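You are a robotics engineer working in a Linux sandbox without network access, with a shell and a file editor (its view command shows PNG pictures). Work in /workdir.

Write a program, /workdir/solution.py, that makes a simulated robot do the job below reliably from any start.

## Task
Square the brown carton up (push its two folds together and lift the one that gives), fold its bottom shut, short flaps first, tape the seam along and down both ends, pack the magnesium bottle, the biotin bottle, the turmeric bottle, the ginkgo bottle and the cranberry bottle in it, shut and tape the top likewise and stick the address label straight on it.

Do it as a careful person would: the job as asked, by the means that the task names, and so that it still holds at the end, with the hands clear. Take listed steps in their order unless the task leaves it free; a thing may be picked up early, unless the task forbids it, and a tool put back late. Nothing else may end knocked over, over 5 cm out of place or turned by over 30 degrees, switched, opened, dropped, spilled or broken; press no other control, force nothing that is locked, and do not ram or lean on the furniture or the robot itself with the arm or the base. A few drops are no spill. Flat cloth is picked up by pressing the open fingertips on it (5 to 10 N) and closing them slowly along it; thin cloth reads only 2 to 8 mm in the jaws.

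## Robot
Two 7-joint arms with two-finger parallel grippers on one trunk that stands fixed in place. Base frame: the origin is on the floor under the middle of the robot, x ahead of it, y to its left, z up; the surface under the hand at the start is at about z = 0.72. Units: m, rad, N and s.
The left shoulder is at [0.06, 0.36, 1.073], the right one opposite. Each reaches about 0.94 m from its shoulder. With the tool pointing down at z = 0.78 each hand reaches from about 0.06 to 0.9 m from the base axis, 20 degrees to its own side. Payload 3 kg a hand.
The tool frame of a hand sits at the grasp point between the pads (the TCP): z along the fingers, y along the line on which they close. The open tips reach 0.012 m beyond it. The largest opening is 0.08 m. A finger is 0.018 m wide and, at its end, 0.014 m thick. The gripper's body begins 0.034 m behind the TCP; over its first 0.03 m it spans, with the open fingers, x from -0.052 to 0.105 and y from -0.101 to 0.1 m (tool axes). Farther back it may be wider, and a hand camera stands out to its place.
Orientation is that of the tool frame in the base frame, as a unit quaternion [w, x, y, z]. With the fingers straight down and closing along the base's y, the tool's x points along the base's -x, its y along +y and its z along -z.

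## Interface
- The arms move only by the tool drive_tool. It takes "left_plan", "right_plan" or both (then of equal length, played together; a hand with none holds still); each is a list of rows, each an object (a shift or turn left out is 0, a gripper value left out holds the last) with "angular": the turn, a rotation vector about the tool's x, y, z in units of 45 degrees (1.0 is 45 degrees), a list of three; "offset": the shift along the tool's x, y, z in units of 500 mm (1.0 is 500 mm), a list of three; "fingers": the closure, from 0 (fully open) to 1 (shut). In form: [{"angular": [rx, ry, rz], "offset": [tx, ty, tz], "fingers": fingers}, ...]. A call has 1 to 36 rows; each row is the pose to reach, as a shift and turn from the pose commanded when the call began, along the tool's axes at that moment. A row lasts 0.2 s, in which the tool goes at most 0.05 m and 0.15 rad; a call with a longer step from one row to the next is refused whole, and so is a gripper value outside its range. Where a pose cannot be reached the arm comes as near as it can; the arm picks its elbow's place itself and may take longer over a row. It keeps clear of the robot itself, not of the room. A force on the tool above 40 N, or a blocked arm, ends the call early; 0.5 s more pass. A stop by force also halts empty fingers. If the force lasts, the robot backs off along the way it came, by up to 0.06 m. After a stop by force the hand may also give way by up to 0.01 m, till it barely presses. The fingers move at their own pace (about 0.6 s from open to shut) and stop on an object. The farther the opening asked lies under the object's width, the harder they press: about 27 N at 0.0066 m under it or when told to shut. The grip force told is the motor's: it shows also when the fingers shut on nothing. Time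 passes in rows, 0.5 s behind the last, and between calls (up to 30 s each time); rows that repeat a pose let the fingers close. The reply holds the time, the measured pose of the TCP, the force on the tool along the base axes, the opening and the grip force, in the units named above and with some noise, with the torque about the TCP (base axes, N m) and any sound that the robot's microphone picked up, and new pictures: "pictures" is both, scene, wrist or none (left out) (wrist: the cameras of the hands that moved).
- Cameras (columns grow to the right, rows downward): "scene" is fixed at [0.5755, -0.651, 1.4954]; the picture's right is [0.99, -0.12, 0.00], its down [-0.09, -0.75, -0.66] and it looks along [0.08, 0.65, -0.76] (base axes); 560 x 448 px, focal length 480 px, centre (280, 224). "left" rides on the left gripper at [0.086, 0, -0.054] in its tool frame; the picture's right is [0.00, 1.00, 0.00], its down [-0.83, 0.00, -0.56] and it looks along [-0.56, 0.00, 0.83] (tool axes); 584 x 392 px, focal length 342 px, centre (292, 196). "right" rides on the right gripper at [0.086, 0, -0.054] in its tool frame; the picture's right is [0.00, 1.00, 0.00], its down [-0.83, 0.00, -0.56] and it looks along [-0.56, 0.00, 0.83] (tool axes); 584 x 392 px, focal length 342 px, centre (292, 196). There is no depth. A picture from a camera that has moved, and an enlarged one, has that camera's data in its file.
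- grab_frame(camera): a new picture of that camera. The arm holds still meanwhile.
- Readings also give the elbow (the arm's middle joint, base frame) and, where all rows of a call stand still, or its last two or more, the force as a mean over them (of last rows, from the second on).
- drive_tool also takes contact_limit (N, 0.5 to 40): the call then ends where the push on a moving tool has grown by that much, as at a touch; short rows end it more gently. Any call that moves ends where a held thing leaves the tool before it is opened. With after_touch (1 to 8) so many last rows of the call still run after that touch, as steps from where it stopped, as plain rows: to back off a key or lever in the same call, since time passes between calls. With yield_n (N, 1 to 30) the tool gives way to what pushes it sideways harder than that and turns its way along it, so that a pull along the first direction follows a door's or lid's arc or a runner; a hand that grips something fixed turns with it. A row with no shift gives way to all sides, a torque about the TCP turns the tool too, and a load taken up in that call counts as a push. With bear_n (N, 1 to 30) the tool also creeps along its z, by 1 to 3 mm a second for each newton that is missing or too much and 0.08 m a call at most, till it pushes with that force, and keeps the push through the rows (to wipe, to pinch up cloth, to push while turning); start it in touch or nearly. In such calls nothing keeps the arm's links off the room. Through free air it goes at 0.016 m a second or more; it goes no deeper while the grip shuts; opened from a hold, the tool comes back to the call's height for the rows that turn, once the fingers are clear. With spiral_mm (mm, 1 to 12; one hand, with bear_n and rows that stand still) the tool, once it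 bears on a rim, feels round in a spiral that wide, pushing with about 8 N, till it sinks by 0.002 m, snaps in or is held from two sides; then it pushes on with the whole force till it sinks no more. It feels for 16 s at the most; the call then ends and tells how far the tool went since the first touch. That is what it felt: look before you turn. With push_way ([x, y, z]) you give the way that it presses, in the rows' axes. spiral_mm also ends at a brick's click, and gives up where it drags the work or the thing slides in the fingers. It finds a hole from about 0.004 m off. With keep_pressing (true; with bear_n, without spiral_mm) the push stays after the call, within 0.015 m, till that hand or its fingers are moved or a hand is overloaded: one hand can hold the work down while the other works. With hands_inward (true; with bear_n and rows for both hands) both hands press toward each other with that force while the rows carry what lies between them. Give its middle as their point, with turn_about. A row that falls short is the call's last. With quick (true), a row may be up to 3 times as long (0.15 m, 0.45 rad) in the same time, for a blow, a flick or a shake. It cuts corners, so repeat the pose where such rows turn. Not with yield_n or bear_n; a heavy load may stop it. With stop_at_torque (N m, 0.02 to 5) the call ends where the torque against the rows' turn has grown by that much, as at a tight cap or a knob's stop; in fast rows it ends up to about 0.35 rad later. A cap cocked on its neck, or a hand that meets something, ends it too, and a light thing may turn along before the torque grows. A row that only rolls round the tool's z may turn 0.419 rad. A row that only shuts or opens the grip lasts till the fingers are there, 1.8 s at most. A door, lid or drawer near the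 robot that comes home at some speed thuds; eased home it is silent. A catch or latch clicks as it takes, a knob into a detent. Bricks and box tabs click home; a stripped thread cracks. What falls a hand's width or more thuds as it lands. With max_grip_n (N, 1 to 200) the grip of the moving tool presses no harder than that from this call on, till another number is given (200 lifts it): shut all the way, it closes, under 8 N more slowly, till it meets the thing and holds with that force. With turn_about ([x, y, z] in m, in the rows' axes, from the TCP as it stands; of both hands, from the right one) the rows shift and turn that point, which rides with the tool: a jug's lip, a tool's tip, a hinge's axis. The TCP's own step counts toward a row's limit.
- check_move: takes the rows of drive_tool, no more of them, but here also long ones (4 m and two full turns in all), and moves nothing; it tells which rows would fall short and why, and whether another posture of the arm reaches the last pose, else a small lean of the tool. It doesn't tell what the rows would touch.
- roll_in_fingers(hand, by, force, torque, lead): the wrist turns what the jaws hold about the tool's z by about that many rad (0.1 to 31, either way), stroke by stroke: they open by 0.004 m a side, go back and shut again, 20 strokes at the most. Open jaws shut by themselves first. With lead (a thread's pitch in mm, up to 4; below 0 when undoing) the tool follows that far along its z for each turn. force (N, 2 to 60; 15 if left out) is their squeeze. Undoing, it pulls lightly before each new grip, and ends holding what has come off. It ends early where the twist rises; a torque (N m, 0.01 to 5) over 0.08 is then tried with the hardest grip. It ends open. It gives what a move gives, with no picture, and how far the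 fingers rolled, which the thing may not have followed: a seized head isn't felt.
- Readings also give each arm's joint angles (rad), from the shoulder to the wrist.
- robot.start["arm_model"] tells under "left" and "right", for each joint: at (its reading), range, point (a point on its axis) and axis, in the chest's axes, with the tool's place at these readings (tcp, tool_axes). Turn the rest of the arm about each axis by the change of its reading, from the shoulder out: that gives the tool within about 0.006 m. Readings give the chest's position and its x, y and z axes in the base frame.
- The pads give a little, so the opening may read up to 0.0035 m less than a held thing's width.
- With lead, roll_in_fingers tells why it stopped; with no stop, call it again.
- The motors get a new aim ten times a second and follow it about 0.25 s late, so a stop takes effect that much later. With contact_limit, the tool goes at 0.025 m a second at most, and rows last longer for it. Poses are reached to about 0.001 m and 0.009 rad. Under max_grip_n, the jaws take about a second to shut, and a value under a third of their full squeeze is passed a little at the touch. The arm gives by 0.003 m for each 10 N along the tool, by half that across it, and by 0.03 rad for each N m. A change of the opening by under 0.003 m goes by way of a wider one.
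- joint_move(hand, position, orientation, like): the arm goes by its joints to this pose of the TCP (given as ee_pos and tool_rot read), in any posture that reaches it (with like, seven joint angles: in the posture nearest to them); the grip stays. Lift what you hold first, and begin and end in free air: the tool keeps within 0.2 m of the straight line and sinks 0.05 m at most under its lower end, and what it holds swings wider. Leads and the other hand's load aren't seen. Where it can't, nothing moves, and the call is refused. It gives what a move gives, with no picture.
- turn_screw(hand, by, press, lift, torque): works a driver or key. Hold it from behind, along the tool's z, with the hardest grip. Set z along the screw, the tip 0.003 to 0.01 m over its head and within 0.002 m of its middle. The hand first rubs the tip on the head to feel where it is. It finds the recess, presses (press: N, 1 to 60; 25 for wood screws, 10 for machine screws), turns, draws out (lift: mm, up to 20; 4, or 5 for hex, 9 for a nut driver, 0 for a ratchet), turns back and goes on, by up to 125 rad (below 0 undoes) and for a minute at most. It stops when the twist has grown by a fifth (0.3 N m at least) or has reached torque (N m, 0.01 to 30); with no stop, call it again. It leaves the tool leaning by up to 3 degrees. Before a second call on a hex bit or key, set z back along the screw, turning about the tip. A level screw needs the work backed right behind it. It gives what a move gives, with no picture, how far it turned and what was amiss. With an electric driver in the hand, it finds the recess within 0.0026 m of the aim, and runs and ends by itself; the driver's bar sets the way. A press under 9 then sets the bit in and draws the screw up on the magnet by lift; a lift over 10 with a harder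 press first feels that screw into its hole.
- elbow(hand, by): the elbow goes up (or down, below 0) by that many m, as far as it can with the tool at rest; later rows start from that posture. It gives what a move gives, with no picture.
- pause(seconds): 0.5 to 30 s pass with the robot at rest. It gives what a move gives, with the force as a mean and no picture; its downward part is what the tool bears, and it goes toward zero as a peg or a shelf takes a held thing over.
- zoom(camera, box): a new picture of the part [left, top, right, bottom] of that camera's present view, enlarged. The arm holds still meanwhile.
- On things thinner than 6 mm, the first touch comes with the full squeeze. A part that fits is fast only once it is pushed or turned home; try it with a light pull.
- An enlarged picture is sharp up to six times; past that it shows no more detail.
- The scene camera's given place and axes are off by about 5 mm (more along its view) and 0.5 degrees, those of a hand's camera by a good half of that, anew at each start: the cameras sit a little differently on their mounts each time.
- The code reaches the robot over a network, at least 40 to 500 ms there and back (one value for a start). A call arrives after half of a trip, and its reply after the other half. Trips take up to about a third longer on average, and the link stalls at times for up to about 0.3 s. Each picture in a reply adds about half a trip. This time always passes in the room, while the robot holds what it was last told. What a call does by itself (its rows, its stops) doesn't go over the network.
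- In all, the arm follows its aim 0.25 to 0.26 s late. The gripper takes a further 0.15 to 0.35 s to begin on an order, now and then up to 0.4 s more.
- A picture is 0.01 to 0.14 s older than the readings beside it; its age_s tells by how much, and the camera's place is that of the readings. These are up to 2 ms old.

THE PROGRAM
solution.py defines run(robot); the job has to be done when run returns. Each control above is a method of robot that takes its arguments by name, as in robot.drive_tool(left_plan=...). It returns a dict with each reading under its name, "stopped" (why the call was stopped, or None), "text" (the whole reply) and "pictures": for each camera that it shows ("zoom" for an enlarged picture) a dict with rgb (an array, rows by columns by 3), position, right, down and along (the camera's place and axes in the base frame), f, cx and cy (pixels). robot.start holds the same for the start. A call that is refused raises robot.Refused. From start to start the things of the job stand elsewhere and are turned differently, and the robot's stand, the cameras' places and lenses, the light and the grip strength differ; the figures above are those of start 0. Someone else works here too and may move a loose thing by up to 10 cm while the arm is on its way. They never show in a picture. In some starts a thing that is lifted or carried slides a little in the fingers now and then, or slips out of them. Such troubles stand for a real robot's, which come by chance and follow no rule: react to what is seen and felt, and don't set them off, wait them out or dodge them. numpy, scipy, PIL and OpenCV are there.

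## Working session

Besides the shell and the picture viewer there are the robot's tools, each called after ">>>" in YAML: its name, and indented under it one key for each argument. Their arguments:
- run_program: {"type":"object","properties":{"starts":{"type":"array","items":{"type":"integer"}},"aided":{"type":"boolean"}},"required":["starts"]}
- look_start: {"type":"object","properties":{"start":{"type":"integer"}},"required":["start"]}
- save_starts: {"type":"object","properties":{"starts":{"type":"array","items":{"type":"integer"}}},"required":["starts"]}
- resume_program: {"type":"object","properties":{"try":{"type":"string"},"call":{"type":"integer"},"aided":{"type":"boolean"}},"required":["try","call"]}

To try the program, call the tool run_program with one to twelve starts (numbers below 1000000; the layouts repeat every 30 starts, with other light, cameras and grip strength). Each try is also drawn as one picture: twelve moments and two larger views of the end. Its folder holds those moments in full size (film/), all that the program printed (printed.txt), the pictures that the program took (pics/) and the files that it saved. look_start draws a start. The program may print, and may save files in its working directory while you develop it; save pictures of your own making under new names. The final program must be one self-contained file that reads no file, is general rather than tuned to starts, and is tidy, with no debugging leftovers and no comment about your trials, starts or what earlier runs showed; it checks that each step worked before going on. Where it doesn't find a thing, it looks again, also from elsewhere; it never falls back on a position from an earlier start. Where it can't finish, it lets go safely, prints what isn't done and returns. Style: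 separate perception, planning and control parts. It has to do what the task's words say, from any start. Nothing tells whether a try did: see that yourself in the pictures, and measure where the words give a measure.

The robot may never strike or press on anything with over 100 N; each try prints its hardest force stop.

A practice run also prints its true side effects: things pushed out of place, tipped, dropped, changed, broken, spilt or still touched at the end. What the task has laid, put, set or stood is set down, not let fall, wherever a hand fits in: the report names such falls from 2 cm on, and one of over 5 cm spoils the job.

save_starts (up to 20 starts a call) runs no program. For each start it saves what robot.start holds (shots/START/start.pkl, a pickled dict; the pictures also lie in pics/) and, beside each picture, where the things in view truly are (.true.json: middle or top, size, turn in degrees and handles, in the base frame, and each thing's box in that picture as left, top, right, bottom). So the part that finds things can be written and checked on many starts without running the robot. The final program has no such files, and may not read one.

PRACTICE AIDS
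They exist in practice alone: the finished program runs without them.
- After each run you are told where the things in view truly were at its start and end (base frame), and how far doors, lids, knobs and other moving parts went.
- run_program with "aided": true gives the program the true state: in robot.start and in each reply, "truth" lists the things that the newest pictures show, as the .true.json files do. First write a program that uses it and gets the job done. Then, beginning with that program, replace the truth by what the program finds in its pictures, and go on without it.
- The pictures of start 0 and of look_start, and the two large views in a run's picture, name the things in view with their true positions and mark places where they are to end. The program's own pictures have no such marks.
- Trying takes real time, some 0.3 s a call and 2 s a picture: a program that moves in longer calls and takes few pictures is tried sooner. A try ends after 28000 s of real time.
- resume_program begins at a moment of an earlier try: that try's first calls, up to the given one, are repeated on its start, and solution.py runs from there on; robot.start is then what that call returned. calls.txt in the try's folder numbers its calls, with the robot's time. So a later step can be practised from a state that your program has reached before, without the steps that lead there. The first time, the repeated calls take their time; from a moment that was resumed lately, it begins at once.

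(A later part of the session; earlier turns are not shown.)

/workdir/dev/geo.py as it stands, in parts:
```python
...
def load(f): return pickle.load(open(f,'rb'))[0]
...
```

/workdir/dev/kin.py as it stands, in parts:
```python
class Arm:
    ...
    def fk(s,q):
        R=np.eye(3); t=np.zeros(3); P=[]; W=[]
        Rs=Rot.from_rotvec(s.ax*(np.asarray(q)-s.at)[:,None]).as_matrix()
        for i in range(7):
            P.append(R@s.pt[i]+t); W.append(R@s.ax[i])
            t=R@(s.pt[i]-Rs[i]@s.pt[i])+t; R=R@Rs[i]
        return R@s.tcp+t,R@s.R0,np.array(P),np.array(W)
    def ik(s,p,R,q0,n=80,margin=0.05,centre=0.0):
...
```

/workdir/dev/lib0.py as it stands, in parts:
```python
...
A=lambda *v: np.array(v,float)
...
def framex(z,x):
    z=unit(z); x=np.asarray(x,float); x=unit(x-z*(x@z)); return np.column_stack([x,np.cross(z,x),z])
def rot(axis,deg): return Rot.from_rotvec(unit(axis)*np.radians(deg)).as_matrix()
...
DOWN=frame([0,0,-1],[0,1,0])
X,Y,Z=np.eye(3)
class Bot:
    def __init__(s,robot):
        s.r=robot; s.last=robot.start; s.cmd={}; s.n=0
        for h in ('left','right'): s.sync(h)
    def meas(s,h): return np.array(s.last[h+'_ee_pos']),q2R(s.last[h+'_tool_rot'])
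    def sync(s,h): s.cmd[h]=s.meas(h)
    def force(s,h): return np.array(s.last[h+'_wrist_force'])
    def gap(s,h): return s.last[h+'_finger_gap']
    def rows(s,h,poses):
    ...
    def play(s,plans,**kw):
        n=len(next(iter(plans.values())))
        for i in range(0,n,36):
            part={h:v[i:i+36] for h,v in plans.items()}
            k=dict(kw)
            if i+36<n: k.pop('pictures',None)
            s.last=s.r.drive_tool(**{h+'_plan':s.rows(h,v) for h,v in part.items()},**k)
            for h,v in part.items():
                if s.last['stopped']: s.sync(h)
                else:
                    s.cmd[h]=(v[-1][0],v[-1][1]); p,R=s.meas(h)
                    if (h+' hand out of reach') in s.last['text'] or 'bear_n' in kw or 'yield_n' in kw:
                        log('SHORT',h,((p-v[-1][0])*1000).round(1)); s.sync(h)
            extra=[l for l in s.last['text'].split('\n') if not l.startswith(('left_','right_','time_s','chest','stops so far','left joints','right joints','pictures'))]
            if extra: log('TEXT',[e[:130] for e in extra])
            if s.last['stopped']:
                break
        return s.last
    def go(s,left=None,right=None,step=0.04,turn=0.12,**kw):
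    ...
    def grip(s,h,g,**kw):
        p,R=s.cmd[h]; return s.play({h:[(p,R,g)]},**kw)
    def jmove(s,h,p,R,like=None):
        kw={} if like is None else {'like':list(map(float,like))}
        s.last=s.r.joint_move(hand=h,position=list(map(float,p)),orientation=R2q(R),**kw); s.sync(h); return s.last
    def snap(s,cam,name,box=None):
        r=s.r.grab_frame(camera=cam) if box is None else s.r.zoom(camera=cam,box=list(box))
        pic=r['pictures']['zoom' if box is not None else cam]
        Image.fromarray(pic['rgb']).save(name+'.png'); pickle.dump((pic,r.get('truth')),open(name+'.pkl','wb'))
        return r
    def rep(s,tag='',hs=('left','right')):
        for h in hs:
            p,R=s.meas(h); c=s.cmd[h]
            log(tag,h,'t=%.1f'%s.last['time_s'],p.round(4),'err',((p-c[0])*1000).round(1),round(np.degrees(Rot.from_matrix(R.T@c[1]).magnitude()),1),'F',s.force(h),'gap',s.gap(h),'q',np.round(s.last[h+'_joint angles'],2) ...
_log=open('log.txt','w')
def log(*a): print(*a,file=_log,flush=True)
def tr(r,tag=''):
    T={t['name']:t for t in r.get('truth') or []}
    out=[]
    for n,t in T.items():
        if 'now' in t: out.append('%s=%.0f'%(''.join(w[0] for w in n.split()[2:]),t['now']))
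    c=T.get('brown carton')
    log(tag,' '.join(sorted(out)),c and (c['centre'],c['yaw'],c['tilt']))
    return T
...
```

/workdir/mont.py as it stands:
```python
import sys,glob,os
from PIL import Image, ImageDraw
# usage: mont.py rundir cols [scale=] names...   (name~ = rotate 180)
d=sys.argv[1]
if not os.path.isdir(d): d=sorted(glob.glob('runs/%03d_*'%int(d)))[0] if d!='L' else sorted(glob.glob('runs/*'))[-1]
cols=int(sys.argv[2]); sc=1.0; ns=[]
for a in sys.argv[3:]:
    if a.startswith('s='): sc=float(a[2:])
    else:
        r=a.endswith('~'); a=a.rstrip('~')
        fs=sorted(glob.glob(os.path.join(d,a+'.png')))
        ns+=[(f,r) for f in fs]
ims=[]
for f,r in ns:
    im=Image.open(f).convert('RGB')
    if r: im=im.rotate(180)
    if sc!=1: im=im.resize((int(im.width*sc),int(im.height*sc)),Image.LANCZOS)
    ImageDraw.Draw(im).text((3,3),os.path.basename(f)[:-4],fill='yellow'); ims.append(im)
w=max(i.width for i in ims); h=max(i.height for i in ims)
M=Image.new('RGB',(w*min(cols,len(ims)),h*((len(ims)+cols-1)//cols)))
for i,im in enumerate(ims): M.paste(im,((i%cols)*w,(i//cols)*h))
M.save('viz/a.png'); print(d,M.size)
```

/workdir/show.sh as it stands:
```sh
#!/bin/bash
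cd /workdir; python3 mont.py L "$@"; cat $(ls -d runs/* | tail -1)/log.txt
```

```bash
cd /workdir; ./show.sh 3 s=0.9 s0 s1 s2 | cut -c1-200; tail -1 $(ls -d runs/* | tail -1)/calls.txt
```

```text
runs/021_start18 (1512, 403)
 left t=111.0 [0.6769 0.0571 1.0154] err [0. 0. 0.] 0.0 F [-0.7  0.1 -0.2] gap 0.0 q [0.08 0.46 0.17 1.82 1.38 1.12 0.94]
 right t=114.9 [ 0.6769 -0.2991  1.0152] err [0. 0. 0.] 0.0 F [-0.1 -0.6 -0.2] gap 0.0 q [-0.65  0.51  0.53  1.82  0.99  1.34  0.93]
 bbf=0 bw=95 fbf=-0 lbf=0 ltf=0 lw=85 rbf=-0 rw=85 ([0.6, -0.115, 0.851], -90.0, 90)
top15 bbf=0 bw=91 fbf=-0 lbf=14 ltf=0 lw=89 rbf=13 rw=89 ([0.6, -0.12, 0.851], -91.0, 90)
[-0.4  3.2  0.9] [-0.1 -3.5  1. ]
  rest bbf=0 bw=91 fbf=-0 lbf=1 ltf=0 lw=89 rbf=1 rw=89 ([0.6, -0.121, 0.851], -90.0, 90)
top30 bbf=0 bw=90 fbf=-0 lbf=31 ltf=0 lw=90 rbf=33 rw=90 ([0.602, -0.123, 0.86], -90.0, 90)
[ 0.6  7.3 -0.2] [ 0.5 -6.3 -0.4]
  rest bbf=0 bw=93 fbf=-0 lbf=12 ltf=0 lw=87 rbf=13 rw=87 ([0.606, -0.123, 0.851], -87.0, 90)
top45 bbf=0 bw=93 fbf=-0 lbf=39 ltf=0 lw=87 rbf=41 rw=87 ([0.607, -0.122, 0.851], -88.0, 90)
[0.9 2.1 7.4] [ 0.9 -2.1  4.5]
  rest bbf=0 bw=94 fbf=-0 lbf=17 ltf=0 lw=86 rbf=18 rw=86 ([0.605, -0.123, 0.851], -87.0, 90)
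top70 bbf=-2 bw=93 fbf=-1 lbf=62 ltf=0 lw=87 rbf=65 rw=87 ([0.605, -0.122, 0.851], -87.0, 90)
[-1.3 -0.4  7.8] [-1.1  0.6  7.6]
  rest bbf=-2 bw=94 fbf=-1 lbf=30 ltf=0 lw=86 rbf=31 rw=86 ([0.605, -0.123, 0.851], -87.0, 90)
top90 bbf=-2 bw=93 fbf=-2 lbf=77 ltf=0 lw=87 rbf=78 rw=87 ([0.604, -0.123, 0.851], -87.0, 90)
[0.4 0.4 9. ] [ 0.   0.8 12. ]
  rest bbf=-2 bw=94 fbf=-2 ftf=2 lbf=39 ltf=0 lw=86 rbf=40 ([0.604, -0.122, 0.851], -87.0, 90)
top105 bbf=-2 bw=93 fbf=-2 ftf=2 lbf=94 ltf=0 lw=87 rbf=95 ([0.603, -0.123, 0.851], -87.0, 90)
[ 0.8 -2.5  4.7] [0.5 2.2 5.8]
  rest bbf=-2 bw=93 fbf=-2 ftf=1 lbf=48 ltf=0 lw=87 rbf=48 ([0.603, -0.122, 0.851], -87.0, 90)
top120 bbf=-1 bw=93 fbf=-2 ftf=2 lbf=104 ltf=0 lw=87 rbf=104 ([0.603, -0.122, 0.851], -87.0, 90)
[-0.1 -2.2  4.6] [0.8 4.  6.9]
  rest bbf=-1 bw=93 fbf=-2 ftf=2 lbf=54 ltf=0 lw=87 rbf=54 ([0.603, -0.122, 0.851], -87.0, 90)
top132 bbf=-1 bw=93 fbf=-1 ftf=1 lbf=118 ltf=0 lw=87 rbf=117 ([0.603, -0.122, 0.851], -87.0, 90)
[-0.7 -1.   4.9] [-1.6 -0.6  8.4]
  rest bbf=-1 bw=93 fbf=-1 ftf=1 lbf=61 ltf=0 lw=87 rbf=61 ([0.603, -0.122, 0.851], -87.0, 90)
 bbf=-1 bw=93 fbf=-1 lbf=61 ltf=0 lw=87 rbf=61 rw=87 ([0.603, -0.122, 0.851], -87.0, 90)
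80 161.2 s grab_frame
```

View /workdir/viz/a.png

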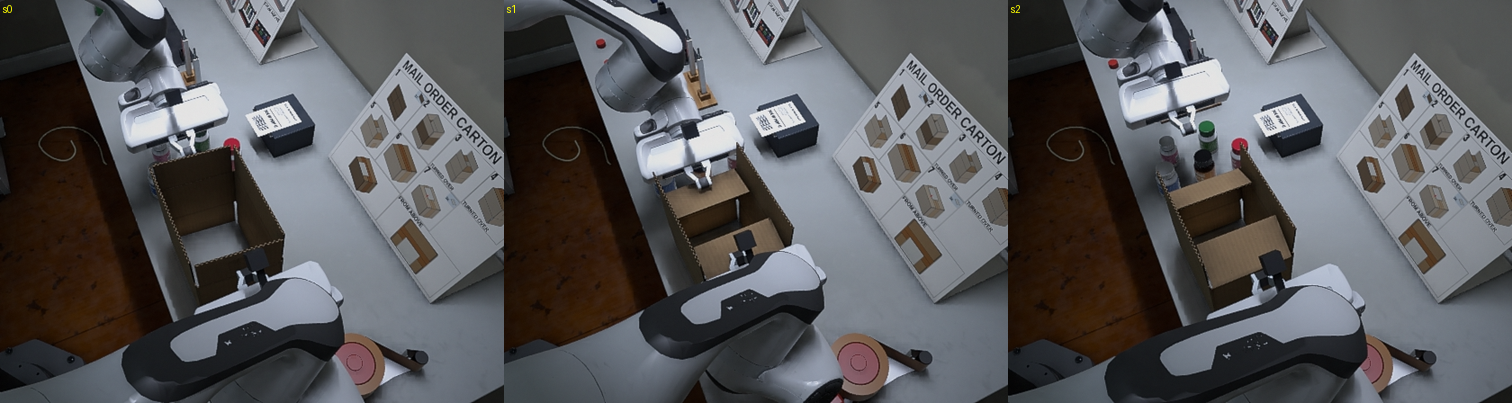

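```bash
cd /workdir; cat > dev/e1.py <<'EOF'
def run(robot):
    b=Bot(robot)
    c=A(0.680,-0.1215,0.907); n=rot(Z,3)@X
    S={'left':1,'right':-1}; T={'left':10,'right':35}
    def pose(h,r,a):
        s=S[h]; t=np.radians(T[h]); a=np.radians(a)
        R=framex(-s*n*np.sin(t)-Z*np.cos(t),s*n)
        e=c+s*n*(0.076-r*np.sin(a)+0.0034*np.cos(a))+Z*(r*np.cos(a)+0.0034*np.sin(a))
        return (e-R@A(-0.009 if np.degrees(a)<90-T[h] else 0.009,0,0.012),R,0.07)
    for h in S:
        p,R,g=pose(h,0.055,-15)
        b.go(**{h:(b.cmd[h][0]+0.08*Z,None,0.07)})
    for h in S:
        p,R,g=pose(h,0.055,-15)
        b.jmove(h,p+A(0,0,0.06),R); b.rep('',[h])
    b.go(**{h:pose(h,0.055,-15) for h in S}); tr(b.snap('scene','s0'))
    lo=-15
    for top in (5,10,15,20,25,30,40,50,60,70,80,90):
        b.go(**{h:[pose(h,np.interp(a,[30,90],[0.055,0.04]),a) for a in np.linspace(lo,top,3)] for h in S},step=0.01); lo=top
        tr(b.last,'top%d'%top); log(b.force('left'),b.force('right'))
        if top in(30,90): b.snap('scene','s1%d'%top)
        if max(np.linalg.norm(b.force(h)) for h in S)>28: break
    b.snap('scene','s2')
EOF
cat dev/lib0.py dev/e1.py > solution.py
```

```text
(no output)
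```

>>> resume_program:
  try: "runs/021_start18"
  call: 80
  aided: true

```text
start 18: the program crashed; ended at 164 s after 3 calls; force stops 0; side effects: none; picture: runs/022_start18/film.png
truly, at the start (base frame, m): brown carton middle [0.735, -0.06, 0.722], turned -90.0 degrees; magnesium bottle middle [0.625, 0.125, 0.764], turned -80.0 degrees; brown carton inside top [0.685, -0.06, 0.798], turned -90.0 degrees; biotin bottle middle [0.655, 0.21, 0.758], turned -105.0 degrees; turmeric bottle middle [0.715, 0.125, 0.763], turned -65.0 degrees; ginkgo bottle middle [0.755, 0.21, 0.761], turned -90.0 degrees; cranberry bottle middle [0.805, 0.125, 0.762], turned -98.0 degrees; address label middle [0.93, 0.165, 0.795], turned -90.0 degrees; brown carton back bottom flap middle [0.641, -0.21, 0.731], turned to 0.0 degrees (shut 90.0, open 0.0); brown carton front bottom flap middle [0.641, -0.06, 0.722], turned to 0.0 degrees (shut 90.0, open 0.0); brown carton left bottom flap middle [0.645, -0.03, 0.728], turned to 0.0 degrees (shut 90.0, open 0.0); brown carton back wall middle [0.735, -0.21, 0.731], turned to 178.0 degrees (shut 90.0, open 0.0); brown carton right wall middle [0.735, -0.24, 0.724], turned to 2.0 degrees (shut 90.0, open 0.0); brown carton left wall middle [0.735, -0.03, 0.728], turned to 2.0 degrees (shut 90.0, open 0.0); display hook middle [0.721, 0.363, 0.755], turned -90.0 degrees; stand post middle [0.815, 0.375, 0.809], turned -90.0 degrees
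truly, at the end (base frame, m): brown carton middle [0.603, -0.122, 0.851], turned -87.0 degrees; magnesium bottle middle [0.625, 0.125, 0.764], turned -80.0 degrees; brown carton inside top [0.68, -0.118, 0.901], turned -87.0 degrees; biotin bottle middle [0.655, 0.21, 0.758], turned -105.0 degrees; turmeric bottle middle [0.715, 0.125, 0.763], turned -65.0 degrees; ginkgo bottle middle [0.755, 0.21, 0.761], turned -90.0 degrees; cranberry bottle middle [0.805, 0.125, 0.762], turned -98.0 degrees; address label middle [0.93, 0.165, 0.795], turned -90.0 degrees; brown carton right bottom flap middle [0.685, -0.195, 0.922], turned to 61.1 degrees (shut 90.0, open 0.0); brown carton left bottom flap middle [0.675, -0.048, 0.922], turned to 61.4 degrees (shut 90.0, open 0.0); brown carton front bottom flap middle [0.602, -0.122, 0.945], turned to -1.2 degrees (shut 90.0, open 0.0); brown carton back bottom flap middle [0.758, -0.121, 0.945], turned to -1.1 degrees (shut 90.0, open 0.0); brown carton right wall middle [0.685, -0.228, 0.851], turned to 87.3 degrees (shut 90.0, open 0.0); brown carton left wall middle [0.675, -0.015, 0.851], turned to 87.3 degrees (shut 90.0, open 0.0); brown carton back wall middle [0.757, -0.121, 0.851], turned to 92.7 degrees (shut 90.0, open 0.0); brown carton right top flap middle [0.685, -0.228, 0.762], turned to -0.0 degrees (shut 90.0, open 0.0)
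truly, parts that move: brown carton back bottom flap turns from 90 (shut) to 0 (open) degrees: 0 at the start, -1.8 to 0 on the way, -1.1 at the end; brown carton front bottom flap turns from 90 (shut) to 0 (open) degrees: 0 at the start, -1.5 to 0 on the way, -1.2 at the end; brown carton left bottom flap turns from 90 (shut) to 0 (open) degrees: 0 at the start, 0 to 61.4 on the way, 61.4 at the end; brown carton back wall turns from 90 (shut) to 0 (open) degrees: 178 at the start, 89.6 to 178 on the way, 92.7 at the end; brown carton right wall turns from 90 (shut) to 0 (open) degrees: 2 at the start, 2 to 90.4 on the way, 87.3 at the end; brown carton left wall turns from 90 (shut) to 0 (open) degrees: 2 at the start, 2 to 90.4 on the way, 87.3 at the end; brown carton right bottom flap turns from 90 (shut) to 0 (open) degrees: -0 at the start, -0 to 117.1 on the way, 61.1 at the end; brown carton right top flap turns from 90 (shut) to 0 (open) degrees: -0 at the start, -0 to -0 on the way, -0 at the end
Traceback (most recent call last):
  File "solution.py", line 114, in run
    b.jmove(h,p+A(0,0,0.06),R); b.rep('',[h])
    ~~~~~~~^^^^^^^^^^^^^^^^^^^
  File "solution.py", line 72, in jmove
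    s.last=s.r.joint_move(hand=h,position=list(map(float,p)),orientation=R2q(R),**kw); s.sync(h); return s.last
           ~~~~~~~~~~~~~~^^^^^^^^^^^^^^^^^^^^^^^^^^^^^^^^^^^^^^^^^^^^^^^^^^^^^^^^^^^^
Refused: it found no way there; nothing moved
```

```bash
cd /workdir; ./show.sh 3 s=0.9 s0 s130 s2 | cut -c1-200; tail -1 $(ls -d runs/* | tail -1)/calls.txt
```

```text
82 163.7 s drive_toolTraceback (most recent call last):
  File "/workdir/mont.py", line 19, in <module>
    w=max(i.width for i in ims); h=max(i.height for i in ims)
ValueError: max() iterable argument is empty
```

View /workdir/viz/a.png

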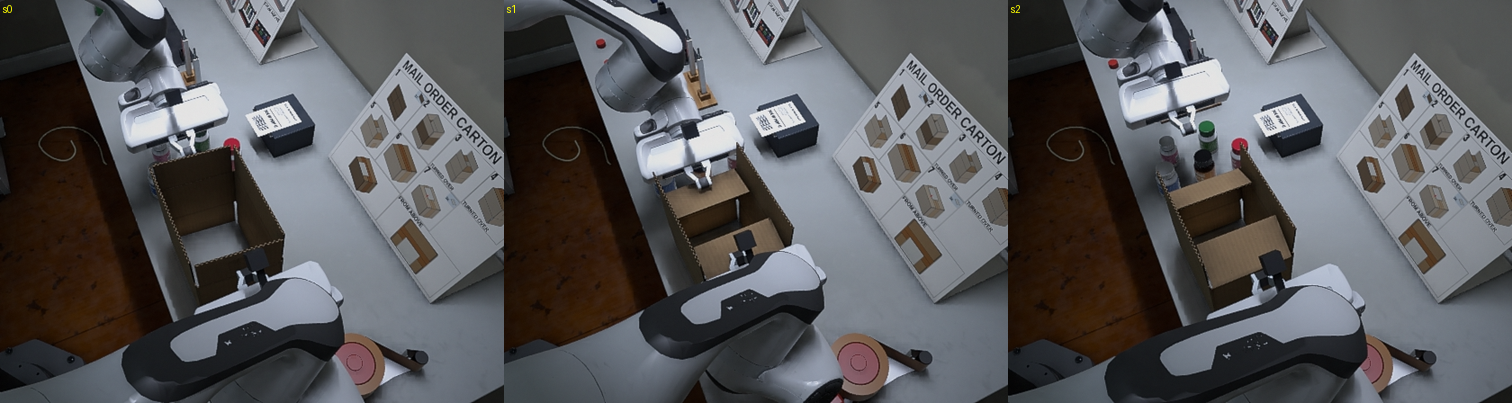

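```bash
cd /workdir; sed -i "s#^_log=open('log.txt','w')#_log=open('log.txt','w') if os.path.basename(os.getcwd())!='workdir' else __import__('sys').stdout#" dev/lib0.py
cat > dev/off.py <<'EOF'
exec(open('/workdir/dev/lib0.py').read()); exec(open('/workdir/dev/kin.py').read())
np.set_printoptions(precision=3,suppress=True,linewidth=160)
def arms(n=18):
    st=pickle.load(open('/workdir/shots/%d/start.pkl'%n,'rb'))
    return st,{h:Arm(st['arm_model'][h],np.array(st['chest position'])) for h in ('left','right')}
def reach(arm,p,R,n=12,seed=0):
    rng=np.random.default_rng(seed); out=[]
    for k in range(n):
        q0=arm.at if k==0 else arm.lim[:,0]+(arm.lim[:,1]-arm.lim[:,0])*rng.uniform(0.15,0.85,7)
        q,e=arm.ik(p,R,q0,centre=0.05)
        out.append((e,q))
    ok=[q for e,q in out if e<1e-3]
    return ok if ok else min(e for e,q in out)
EOF
python3 - <<'EOF'
exec(open('dev/off.py').read())
import glob
for n in (0,1,2,3,4,5,6,7,8,9,10,11,12,18):
    st,AR=arms(n)
    T={}
    for f in glob.glob('shots/%d/pics/*.true.json'%n):
        import json; d=json.load(open(f))
        for t in (d if isinstance(d,list) else d.get('things',d)): T[t['name']]=t
    g=lambda k:(np.round(T[k]['centre'][:2],3).tolist(),T[k].get('yaw')) if k in T else None
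    bs=[T[k]['centre'] for k in T if 'bottle' in k]
    print(n,st['chest position'],np.round(st['chest axes'][0],2),'c',g('brown carton'),'gun',g('red tape gun'),'lab',g('address label'),'bot y',round(min(b[1] for b in bs),3),round(max(b[1] for b in bs),3),'x',round(min(b[0] for b in bs),3),round(max(b[0] for b in bs),3),len(bs))
st,AR=arms(18)
print(AR['left'].fk([0.08,0.46,0.17,1.82,1.38,1.12,0.94])[0],'want 0.6769 0.0571 1.0154')
print(AR['right'].fk([-0.65,0.51,0.53,1.82,0.99,1.34,0.93])[0],'want 0.6769 -0.2991 1.0152')
print(AR['left'].pt,AR['left'].ax,AR['left'].at,AR['left'].tcp)
EOF
```

```text
0 [0.0, 0.0, 1.0729] [1. 0. 0.] c ([0.662, -0.082], -72.0) gun None lab ([0.89, 0.228], -87.0) bot y 0.085 0.242 x 0.618 0.831 5
1 [0.0, 0.0, 1.0729] [1. 0. 0.] c ([0.7, -0.036], -96.0) gun ([0.726, -0.408], 11.0) lab ([0.936, 0.211], -115.0) bot y 0.129 0.24 x 0.602 0.821 5
2 [-0.0, -0.0, 1.0731] [1. 0. 0.] c ([0.678, -0.104], -78.0) gun None lab ([0.926, 0.218], -77.0) bot y 0.063 0.211 x 0.603 0.788 5
3 [0.0001, -0.0001, 1.073] [1. 0. 0.] c ([0.701, -0.097], -100.0) gun None lab ([0.936, 0.243], -58.0) bot y 0.04 0.22 x 0.617 0.838 5
4 [0.0, 0.0001, 1.0731] [1. 0. 0.] c ([0.692, -0.09], -70.0) gun None lab ([0.929, 0.211], -79.0) bot y 0.028 0.254 x 0.6 0.834 5
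5 [-0.0001, 0.0001, 1.0731] [1. 0. 0.] c ([0.708, -0.083], -91.0) gun None lab ([0.912, 0.233], -97.0) bot y 0.077 0.234 x 0.616 0.793 5
6 [0.0002, 0.0001, 1.0731] [1. 0. 0.] c ([0.685, -0.04], -89.0) gun None lab ([0.941, 0.172], -98.0) bot y 0.12 0.266 x 0.606 0.825 5
7 [-0.0002, 0.0001, 1.073] [1. 0. 0.] c ([0.744, -0.03], -93.0) gun None lab ([0.935, 0.201], -80.0) bot y 0.128 0.242 x 0.607 0.824 5
8 [0.0, -0.0, 1.0732] [1. 0. 0.] c ([0.704, -0.089], -96.0) gun None lab ([0.925, 0.161], -115.0) bot y 0.09 0.253 x 0.6 0.768 5
9 [-0.0, 0.0002, 1.0729] [1. 0. 0.] c ([0.684, -0.042], -71.0) gun None lab ([0.913, 0.213], -111.0) bot y 0.064 0.239 x 0.606 0.866 5
10 [0.0, 0.0, 1.0731] [1. 0. 0.] c ([0.687, -0.041], -99.0) gun ([0.785, -0.417], 2.0) lab ([0.926, 0.249], -65.0) bot y 0.101 0.246 x 0.627 0.824 5
11 [0.0001, 0.0, 1.0729] [1. 0. 0.] c ([0.677, -0.1], -81.0) gun None lab ([0.923, 0.215], -97.0) bot y 0.064 0.216 x 0.615 0.857 5
12 [0.0003, 0.0, 1.0731] [1. 0. 0.] c ([0.698, -0.077], -80.0) gun None lab ([0.932, 0.233], -90.0) bot y 0.091 0.205 x 0.602 0.856 5
18 [0.0, -0.0001, 1.073] [1. 0. 0.] c ([0.735, -0.06], -90.0) gun None lab ([0.93, 0.165], -90.0) bot y 0.125 0.21 x 0.625 0.805 5
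[0.677 0.059 1.015] want 0.6769 0.0571 1.0154
[ 0.677 -0.297  1.016] want 0.6769 -0.2991 1.0152
[[0.06  0.36  1.073]
 [0.06  0.36  1.073]
 [0.027 0.361 1.387]
 [0.109 0.354 1.396]
 [0.485 0.323 1.288]
 [0.485 0.323 1.288]
 [0.573 0.317 1.181]] [[ 0.     0.    -1.   ]
 [ 0.024  1.     0.   ]
 [ 0.105 -0.003 -0.994]
 [ 0.082  0.997  0.006]
 [-0.879  0.07   0.471]
 [ 0.079  0.997  0.   ]
 [ 0.     0.     1.   ]] [ 0.024 -0.105  0.058  2.166  0.007  1.08   0.079] [0.573 0.317 1.081]
```

```bash
cd /workdir; cat > dev/e1.py <<'EOF'
def run(robot):
    b=Bot(robot)
    c=A(0.680,-0.1215,0.907); n=rot(Z,3)@X
    S={'left':1,'right':-1}
    b.go(**{h:(b.cmd[h][0]+A(0,S[h]*0.04,0.05),) for h in S})
    R0=rot(Z,3-90)@DOWN; p0=c-n*0.0785; p0[2]=0.966
    b.jmove('left',p0+0.06*Z,R0,like=[0.46,0.77,0.43,1.27,-0.32,1.17,-0.66])
    b.go(left=(None,None,0.03)); b.go(left=(p0,R0)); b.grip('left',0.0)
    c2=A(0.665,-0.10,0.907)
    b.go(left=[(c+(c2-c)*a/93+rot(Z,-a)@(p0-c)+0.003*Z*(a<93),rot(Z,-a)@R0) for a in np.linspace(0,93,8)]); b.rep('',['left'])
    b.grip('left',0.03); b.go(left=(b.cmd['left'][0]+0.06*Z,)); T=tr(b.snap('scene','s0'))
    c=c2
    def pose(h,r,a,tau=30):
        s=S[h]; t=np.radians(tau); a=np.radians(a)
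        R=framex(A(0,-s*np.cos(t),-np.sin(t)),Z)
        e=c+s*Y*(0.0768-r*np.sin(a)+0.0034*np.cos(a))+Z*(r*np.cos(a)+0.0034*np.sin(a))
        return (e-R@A(-0.009 if np.degrees(a)>tau else 0.009,0,0.012),R,0.07)
    for h in S:
        p,R,g=pose(h,0.06,-15)
        b.jmove(h,p+A(0,S[h]*0.04,0.06),R,like=[0.08,0.46,0.17,1.82,1.38,1.12,0.94] if h=='left' else [-0.65,0.51,0.53,1.82,0.99,1.34,0.93]); b.rep('',[h])
    b.go(**{h:pose(h,0.06,-15) for h in S}); tr(b.snap('scene','s1'))
    lo=-15
    for top in (5,10,15,20,25,30,40,50,60,70,80,90):
        b.go(**{h:[pose(h,np.interp(a,[30,90],[0.06,0.045]),a) for a in np.linspace(lo,top,3)] for h in S},step=0.01); lo=top
        tr(b.last,'top%d'%top); log(b.force('left'),b.force('right'))
        if max(np.linalg.norm(b.force(h)) for h in S)>28: break
    b.snap('scene','s2')
EOF
cat dev/lib0.py dev/e1.py > solution.py
```

```text
(no output)
```

>>> resume_program:
  try: "runs/021_start18"
  call: 80
  aided: true

```text
start 18: the program ran to its end; ended at 191 s after 17 calls; force stops 3, the hardest at 60 N; side effects: order carton front bottom is still touched; picture: runs/023_start18/film.png
truly, at the start (base frame, m): brown carton middle [0.735, -0.06, 0.722], turned -90.0 degrees; magnesium bottle middle [0.625, 0.125, 0.764], turned -80.0 degrees; brown carton inside top [0.685, -0.06, 0.798], turned -90.0 degrees; biotin bottle middle [0.655, 0.21, 0.758], turned -105.0 degrees; turmeric bottle middle [0.715, 0.125, 0.763], turned -65.0 degrees; ginkgo bottle middle [0.755, 0.21, 0.761], turned -90.0 degrees; cranberry bottle middle [0.805, 0.125, 0.762], turned -98.0 degrees; address label middle [0.93, 0.165, 0.795], turned -90.0 degrees; brown carton back bottom flap middle [0.641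, -0.21, 0.731], turned to 0.0 degrees (shut 90.0, open 0.0); brown carton front bottom flap middle [0.641, -0.06, 0.722], turned to 0.0 degrees (shut 90.0, open 0.0); brown carton left bottom flap middle [0.645, -0.03, 0.728], turned to 0.0 degrees (shut 90.0, open 0.0); brown carton back wall middle [0.735, -0.21, 0.731], turned to 178.0 degrees (shut 90.0, open 0.0); brown carton right wall middle [0.735, -0.24, 0.724], turned to 2.0 degrees (shut 90.0, open 0.0); brown carton left wall middle [0.735, -0.03, 0.728], turned to 2.0 degrees (shut 90.0, open 0.0); display hook middle [0.721, 0.363, 0.755], turned -90.0 degrees; stand post middle [0.815, 0.375, 0.809], turned -90.0 degrees
truly, at the end (base frame, m): brown carton middle [0.647, 0.019, 0.851], turned -169.0 degrees; brown carton inside top [0.661, -0.057, 0.901], turned -169.0 degrees; biotin bottle middle [0.655, 0.21, 0.758], turned -105.0 degrees; cranberry bottle middle [0.805, 0.125, 0.762], turned -98.0 degrees; address label middle [0.93, 0.165, 0.795], turned -90.0 degrees; brown carton back bottom flap middle [0.675, -0.133, 0.945], turned to -1.1 degrees (shut 90.0, open 0.0); brown carton front bottom flap middle [0.647, 0.015, 0.945], turned to 5.4 degrees (shut 90.0, open 0.0); brown carton left bottom flap middle [0.733, -0.043, 0.922], turned to 61.3 degrees (shut 90.0, open 0.0); brown carton right bottom flap middle [0.589, -0.07, 0.922], turned to 60.8 degrees (shut 90.0, open 0.0); brown carton back wall middle [0.675, -0.132, 0.852], turned to 90.1 degrees (shut 90.0, open 0.0); brown carton left wall middle [0.766, -0.037, 0.852], turned to 89.9 degrees (shut 90.0, open 0.0); brown carton right wall middle [0.556, -0.077, 0.851], turned to 89.9 degrees (shut 90.0, open 0.0); brown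 carton back top flap middle [0.675, -0.132, 0.758], turned to 0.8 degrees (shut 90.0, open 0.0); brown carton front top flap middle [0.647, 0.019, 0.758], turned to 0.2 degrees (shut 90.0, open 0.0); brown carton left top flap middle [0.766, -0.037, 0.762], turned to 0.0 degrees (shut 90.0, open 0.0); brown carton right top flap middle [0.556, -0.077, 0.761], turned to -0.0 degrees (shut 90.0, open 0.0)
truly, parts that move: brown carton back bottom flap turns from 90 (shut) to 0 (open) degrees: 0 at the start, -1.1 to 0 on the way, -1.1 at the end; brown carton front bottom flap turns from 90 (shut) to 0 (open) degrees: 0 at the start, -1.2 to 5.4 on the way, 5.4 at the end; brown carton left bottom flap turns from 90 (shut) to 0 (open) degrees: 0 at the start, 0 to 61.4 on the way, 61.3 at the end; brown carton back wall turns from 90 (shut) to 0 (open) degrees: 178 at the start, 90.1 to 178 on the way, 90.1 at the end; brown carton right wall turns from 90 (shut) to 0 (open) degrees: 2 at the start, 2 to 89.9 on the way, 89.9 at the end; brown carton left wall turns from 90 (shut) to 0 (open) degrees: 2 at the start, 2 to 89.9 on the way, 89.9 at the end; brown carton right bottom flap turns from 90 (shut) to 0 (open) degrees: 61.1 at the start, 60.8 to 61.1 on the way, 60.8 at the end; brown carton left top flap turns from 90 (shut) to 0 (open) degrees: 0 at the start, 0 to 0 on the way, 0 at the end
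```

```bash
cd /workdir; ./show.sh 3 s=0.9 s0 s1 s2 | cut -c1-200; tail -1 $(ls -d runs/* | tail -1)/calls.txt
```

```text
runs/023_start18 (1512, 403)
 left t=173.5 [ 0.6656 -0.0212  0.9672] err [0.6 0.3 1.2] 0.7 F [-0.7  0.3 -0.5] gap 0.0029 q [ 0.04  0.74  0.71  1.43 -0.51  1.15 -2.3 ]
 bbf=-1 bw=93 fbf=-0 ftf=1 lbf=61 lw=87 rbf=61 rtf=-0 rw=87 ([0.671, -0.021, 0.851], -180.0, 90)
 left t=182.1 [0.6651 0.0504 1.0221] err [0. 0. 0.] 0.0 F [0.6 0.5 0. ] gap 0.03 q [0.13 0.39 0.18 1.85 1.23 1.   1.07]
 right t=183.4 [ 0.665  -0.2506  1.0226] err [0. 0. 0.] 0.0 F [-0.4  0.1  0.7] gap 0.0 q [-0.54  0.38  0.52  1.91  0.96  1.19  1.  ]
TEXT ['stopped in row 2 (left hand): the force on the tool passed its limit at 60 N (the readings are from after the stop); the commanded']
 bbf=-1 bw=90 fbf=1 ftf=-0 lbf=61 ltf=0 lw=90 rbf=61 rw=90 ([0.651, 0.028, 0.851], -169.0, 90)
TEXT ['stopped in row 5 (left hand): the force on the tool passed its limit at 51 N (the readings are from after the stop); the commanded']
top5 bbf=-1 bw=90 fbf=1 ftf=1 lbf=61 ltf=0 lw=90 rbf=61 rw=90 ([0.649, 0.03, 0.851], -168.0, 90)
[-1.   0.1  1.3] [ 0.8  0.1 -0.1]
TEXT ['stopped in row 5 (left hand): the force on the tool passed its limit at 44 N (the readings are from after the stop); the commanded']
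top10 bbf=-1 bw=91 fbf=1 ftf=-0 lbf=61 ltf=0 lw=89 rbf=61 rw=89 ([0.647, 0.018, 0.851], -169.0, 90)
[ 0.3 -0.6 -0.1] [ 0.1  1.  -1.1]
top15 bbf=-1 bw=90 fbf=5 ftf=0 lbf=61 ltf=0 lw=90 rbf=61 rw=90 ([0.647, 0.019, 0.851], -169.0, 90)
[ 7.4  2.  31.6] [ 0.2  0.2 -0.7]
97 191.2 s grab_frame
```

View /workdir/viz/a.png

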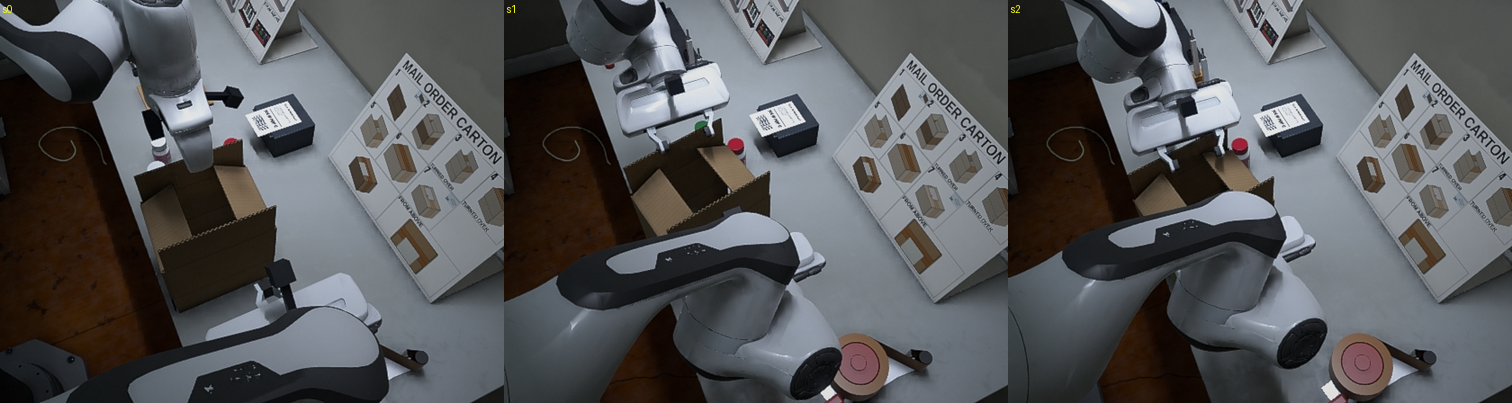

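```bash
cd /workdir; sed -n 81,92p runs/023_start18/calls.txt | tr '\n' ';'; cat > dev/e1.py <<'EOF'
def run(robot):
    b=Bot(robot)
    S={'left':1,'right':-1}
    c=A(0.671,-0.0995,0.907)
    def pose(h,r,a,tau=30):
        s=S[h]; t=np.radians(tau); a=np.radians(a)
        R=framex(A(0,-s*np.cos(t),-np.sin(t)),Z)
        e=c+s*Y*(0.0768-r*np.sin(a)+0.0034*np.cos(a))+Z*(r*np.cos(a)+0.0034*np.sin(a))
        return (e-R@A(-0.009 if np.degrees(a)>tau else 0.009,0,0.012),R,0.07)
    b.go(left=(A(0.66,0.12,1.03),))
    b.go(**{h:(pose(h,0.06,-15)[0]+A(0,S[h]*0.06,0.05),pose(h,0.06,-15)[1],0.07) for h in S}); b.rep()
    b.go(**{h:pose(h,0.06,-15) for h in S}); tr(b.snap('scene','s1'))
    lo=-15
    for top in (5,10,15,20,25,30,40,50,60,70,80,90):
        b.go(**{h:[pose(h,np.interp(a,[30,90],[0.06,0.045]),a) for a in np.linspace(lo,top,3)] for h in S},step=0.01); lo=top
        tr(b.last,'top%d'%top); log(b.force('left'),b.force('right'))
        if max(np.linalg.norm(b.force(h)) for h in S)>28 or b.last['stopped']: break
    b.snap('scene','s2')
EOF
cat dev/lib0.py dev/e1.py > solution.py
```

```text
81 162.5 s drive_tool;82 165.7 s joint_move;83 167.1 s drive_tool;84 168.3 s drive_tool;85 169.7 s drive_tool;86 173.5 s drive_tool;87 174.9 s drive_tool;88 176.0 s drive_tool;89 176.3 s grab_frame;90 182.1 s joint_move;91 183.4 s joint_move;92 184.7 s drive_tool;
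```

>>> resume_program:
  try: "runs/023_start18"
  call: 89
  aided: true

```text
start 18: the program ran to its end; ended at 197 s after 17 calls; force stops 0; side effects: order carton front bottom is still touched; picture: runs/024_start18/film.png
truly, at the start (base frame, m): brown carton middle [0.735, -0.06, 0.722], turned -90.0 degrees; magnesium bottle middle [0.625, 0.125, 0.764], turned -80.0 degrees; brown carton inside top [0.685, -0.06, 0.798], turned -90.0 degrees; biotin bottle middle [0.655, 0.21, 0.758], turned -105.0 degrees; turmeric bottle middle [0.715, 0.125, 0.763], turned -65.0 degrees; ginkgo bottle middle [0.755, 0.21, 0.761], turned -90.0 degrees; cranberry bottle middle [0.805, 0.125, 0.762], turned -98.0 degrees; address label middle [0.93, 0.165, 0.795], turned -90.0 degrees; brown carton back bottom flap middle [0.641, -0.21, 0.731], turned to 0.0 degrees (shut 90.0, open 0.0); brown carton front bottom flap middle [0.641, -0.06, 0.722], turned to 0.0 degrees (shut 90.0, open 0.0); brown carton left bottom flap middle [0.645, -0.03, 0.728], turned to 0.0 degrees (shut 90.0, open 0.0); brown carton back wall middle [0.735, -0.21, 0.731], turned to 178.0 degrees (shut 90.0, open 0.0); brown carton right wall middle [0.735, -0.24, 0.724], turned to 2.0 degrees (shut 90.0, open 0.0); brown carton left wall middle [0.735, -0.03, 0.728], turned to 2.0 degrees (shut 90.0, open 0.0); display hook middle [0.721, 0.363, 0.755], turned -90.0 degrees; stand post middle [0.815, 0.375, 0.809], turned -90.0 degrees
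truly, at the end (base frame, m): brown carton middle [0.67, -0.035, 0.851], turned 178.0 degrees; magnesium bottle middle [0.625, 0.125, 0.764], turned -80.0 degrees; brown carton inside top [0.667, -0.112, 0.901], turned 178.0 degrees; biotin bottle middle [0.655, 0.21, 0.758], turned -105.0 degrees; turmeric bottle middle [0.715, 0.125, 0.763], turned -65.0 degrees; ginkgo bottle middle [0.755, 0.21, 0.761], turned -90.0 degrees; cranberry bottle middle [0.805, 0.125, 0.762], turned -98.0 degrees; address label middle [0.93, 0.165, 0.795], turned -90.0 degrees; brown carton front bottom flap middle [0.67, -0.039, 0.945], turned to 5.4 degrees (shut 90.0, open 0.0); brown carton back bottom flap middle [0.664, -0.189, 0.945], turned to -1.1 degrees (shut 90.0, open 0.0); brown carton right bottom flap middle [0.593, -0.109, 0.922], turned to 60.9 degrees (shut 90.0, open 0.0); brown carton left bottom flap middle [0.74, -0.115, 0.921], turned to 61.4 degrees (shut 90.0, open 0.0); brown carton back wall middle [0.664, -0.188, 0.851], turned to 90.1 degrees (shut 90.0, open 0.0); brown carton right wall middle [0.56, -0.107, 0.851], turned to 89.9 degrees (shut 90.0, open 0.0); brown carton left wall middle [0.774, -0.116, 0.851], turned to 89.9 degrees (shut 90.0, open 0.0); brown carton front top flap middle [0.67, -0.032, 0.758], turned to -4.7 degrees (shut 90.0, open 0.0)
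truly, parts that move: brown carton back bottom flap turns from 90 (shut) to 0 (open) degrees: 0 at the start, -1.1 to 0 on the way, -1.1 at the end; brown carton front bottom flap turns from 90 (shut) to 0 (open) degrees: 0 at the start, -1.2 to 5.4 on the way, 5.4 at the end; brown carton left bottom flap turns from 90 (shut) to 0 (open) degrees: 0 at the start, 0 to 61.4 on the way, 61.4 at the end; brown carton back wall turns from 90 (shut) to 0 (open) degrees: 178 at the start, 90.1 to 178 on the way, 90.1 at the end; brown carton right wall turns from 90 (shut) to 0 (open) degrees: 2 at the start, 2 to 89.9 on the way, 89.9 at the end; brown carton left wall turns from 90 (shut) to 0 (open) degrees: 2 at the start, 2 to 89.9 on the way, 89.9 at the end; brown carton right bottom flap turns from 90 (shut) to 0 (open) degrees: 61.1 at the start, 60.9 to 61.1 on the way, 60.9 at the end; brown carton left top flap turns from 90 (shut) to 0 (open) degrees: 0 at the start, 0 to 0 on the way, 0 at the end
```

```bash
cd /workdir; ./show.sh 3 s=0.9 s1 s2 | cut -c1-200; tail -1 $(ls -d runs/* | tail -1)/calls.txt
```

```text
runs/024_start18 (1008, 403)
SHORT left [-1.4  6.6  2.3]
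TEXT ['left hand out of reach, approached as far as the arm can: row 15 (row 15: joint 2, 7 at its end (1 is at the shoulder); short by 0']
 left t=181.8 [0.6696 0.0776 1.0146] err [0. 0. 0.] 0.0 F [-0.2  0.8  0.4] gap 0.0702 q [-0.9   1.72  1.66  1.91 -1.2   0.88 -3.64]
 right t=181.8 [ 0.6721 -0.2738  1.0148] err [ 1.1 -3.8  2.5] 0.8 F [-0.2  0.   0.4] gap 0.0701 q [-0.56  0.42  0.5   1.87  0.93  1.22  1.  ]
SHORT left [-3.3 62.5 50.3]
TEXT ['left hand out of reach, approached as far as the arm can: row 1 (row 1: joint 2, 7 at its end (1 is at the shoulder); short by 0.0']
 bbf=-1 bw=93 fbf=-0 ftf=1 lbf=61 lw=87 rbf=61 rw=87 ([0.671, -0.021, 0.851], -180.0, 90)
SHORT left [-3.6 78.4 44.3]
TEXT ['left hand out of reach, approached as far as the arm can: row 1 (row 1: joint 2, 7 at its end (1 is at the shoulder); short by 0.0']
top5 bbf=-1 bw=93 fbf=-0 ftf=1 lbf=61 lw=87 rbf=61 rw=87 ([0.671, -0.021, 0.851], -180.0, 90)
[ 0.4  0.2 -0.1] [-0.2  0.5 -0.1]
SHORT left [-4.7 74.6 41.3]
TEXT ['left hand out of reach, approached as far as the arm can: row 2 (row 2: joint 2, 7 at its end (1 is at the shoulder); short by 0.0']
top10 bbf=-1 bw=93 fbf=-0 ftf=1 lbf=61 lw=87 rbf=61 rw=87 ([0.671, -0.021, 0.851], -180.0, 90)
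[ 0.1 -0.2  0.9] [ 0.3  0.1 -0.4]
SHORT left [-6.  71.  39.6]
TEXT ['left hand out of reach, approached as far as the arm can: row 2 (row 2: joint 2, 7 at its end (1 is at the shoulder); short by 0.0']
top15 bbf=-1 bw=93 fbf=-0 ftf=1 lbf=61 lw=87 rbf=61 rw=87 ([0.671, -0.021, 0.851], -180.0, 90)
[-0.7  0.1 -0.2] [-0.6 -0.7  1.1]
SHORT left [-7.1 65.9 36.2]
TEXT ['left hand out of reach, approached as far as the arm can: row 2 (row 2: joint 2, 7 at its end (1 is at the shoulder); short by 0.0']
top20 bbf=-1 bw=93 fbf=-0 ftf=1 lbf=61 lw=87 rbf=61 rw=87 ([0.671, -0.021, 0.851], -180.0, 90)
[-0.3 -0.1 -0.2] [-0.3  0.4  0.4]
SHORT left [-8.6 62.2 34.9]
TEXT ['left hand out of reach, approached as far as the arm can: row 2 (row 2: joint 2, 7 at its end (1 is at the shoulder); short by 0.0']
top25 bbf=-1 bw=93 fbf=-0 ftf=1 lbf=61 lw=87 rbf=61 rw=87 ([0.671, -0.021, 0.851], -180.0, 90)
[ 0.  -0.8 -0.3] [-0.1  0.7 -0.2]
SHORT left [-9.6 58.  34.2]
TEXT ['left hand out of reach, approached as far as the arm can: row 2 (row 2: joint 2, 7 at its end (1 is at the shoulder); short by 0.0']
top30 bbf=-1 bw=93 fbf=-0 ftf=1 lbf=61 lw=87 rbf=61 rw=87 ([0.671, -0.021, 0.851], -180.0, 90)
[0.6 0.7 0.6] [0.1 0.2 0. ]
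SHORT left [-9.6 69.5 24.2]
TEXT ['left hand out of reach, approached as far as the arm can: row 1 (row 1: joint 2, 7 at its end (1 is at the shoulder); short by 0.0']
top40 bbf=-1 bw=93 fbf=-0 ftf=1 lbf=61 lw=87 rbf=61 rw=87 ([0.671, -0.021, 0.851], -180.0, 90)
[0.5 1.6 0.2] [0.3 0.5 0.3]
SHORT left [-10.4  65.3  29.7]
TEXT ['left hand out of reach, approached as far as the arm can: row 2 (row 2: joint 2, 7 at its end (1 is at the shoulder); short by 0.0']
top50 bbf=-1 bw=93 fbf=-0 ftf=1 lbf=61 lw=87 rbf=61 rw=87 ([0.671, -0.021, 0.851], -180.0, 90)
[ 0.2 -0.5  0.8] [0.2 0.5 0.5]
SHORT left [-10.7  60.5  35.1]
TEXT ['left hand out of reach, approached as far as the arm can: row 2 (row 2: joint 2, 7 at its end (1 is at the shoulder); short by 0.0']
top60 bbf=-1 bw=93 fbf=-0 ftf=1 lbf=61 lw=87 rbf=61 rw=87 ([0.671, -0.021, 0.851], -180.0, 90)
[-0.4 -0.4 -0.3] [0.1 0.6 0.4]
SHORT left [-11.1  54.5  42.8]
TEXT ['left hand out of reach, approached as far as the arm can: row 2 (row 2: joint 2, 7 at its end (1 is at the shoulder); short by 0.0']
top70 bbf=-1 bw=92 fbf=2 ftf=-1 lbf=61 lw=88 rbf=61 rw=88 ([0.67, -0.026, 0.851], 180.0, 90)
[0.5 0.9 5.4] [-1.  -0.1 -0.8]
SHORT left [-11.4  47.6  49.7]
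TEXT ['left hand out of reach, approached as far as the arm can: row 2 (row 2: joint 2, 7 at its end (1 is at the shoulder); short by 0.0']
top80 bbf=-1 bw=90 fbf=5 ftf=-3 lbf=61 lw=90 rbf=61 rw=90 ([0.67, -0.031, 0.851], 178.0, 90)
[-0.6  2.3  9.4] [ 0.   1.6 -0.1]
SHORT left [-10.9  43.   55.9]
TEXT ['left hand out of reach, approached as far as the arm can: row 1 (row 1: joint 2, 7 at its end (1 is at the shoulder); short by 0.0']
top90 bbf=-1 bw=90 fbf=5 ftf=-5 lbf=61 lw=90 rbf=61 rw=90 ([0.67, -0.035, 0.851], 178.0, 90)
[-0.7  2.5 11. ] [0.7 0.  0.1]
106 197.2 s grab_frame
```

View /workdir/viz/a.png

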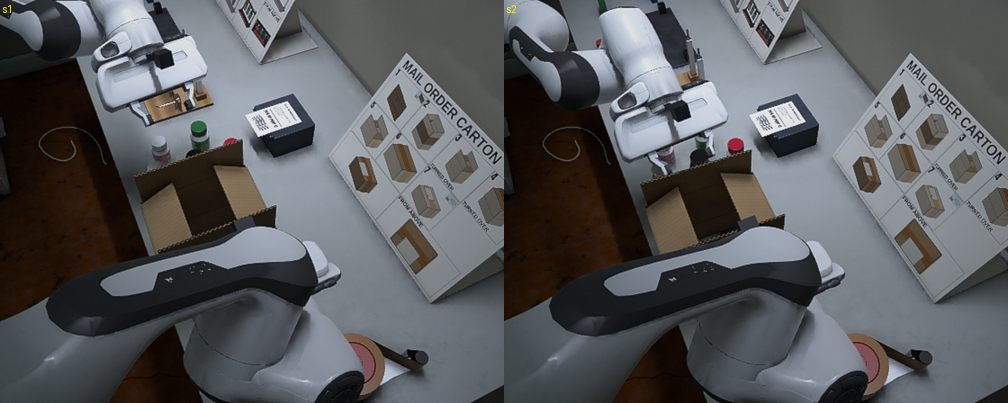

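```bash
cd /workdir; python3 - <<'EOF'
s=open('dev/lib0.py').read()
s=s.replace("""                        log('SHORT',h,((p-v[-1][0])*1000).round(1)); s.sync(h)
""","""                        s.sync(h)
                        if (h+' hand out of reach') in s.last['text']:
                            log('SHORT',h,((p-v[-1][0])*1000).round(1))
                            if np.linalg.norm(p-v[-1][0])>0.015: log([l for l in s.last['text'].split('\\n') if 'reach' in l][0][:200]); raise Stop()
""")
s=s.replace("class Bot:","class Stop(Exception): pass\ndef run(robot):\n    try: main(Bot(robot))\n    except Stop: log('STOP')\n    except robot.Refused as e:\n        import traceback; log('REFUSED',e,traceback.extract_tb(e.__traceback__)[1].line)\nclass Bot:")
open('dev/lib0.py','w').write(s)
s=open('dev/e1.py').read()
s=s.replace("def run(robot):\n    b=Bot(robot)\n","def main(b):\n")
s=s.replace("    b.go(left=(A(0.66,0.12,1.03),))\n","    b.go(left=[(A(0.62,0.0,1.08),),(A(0.58,0.2,1.1),)])\n    b.jmove('left',A(0.62,0.18,1.1),pose('left',0.06,-15)[1],like=[0.08,0.46,0.17,1.82,1.38,1.12,0.94])\n")
open('dev/e1.py','w').write(s)
EOF
cat dev/lib0.py dev/e1.py > solution.py
```

```text
(no output)
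```

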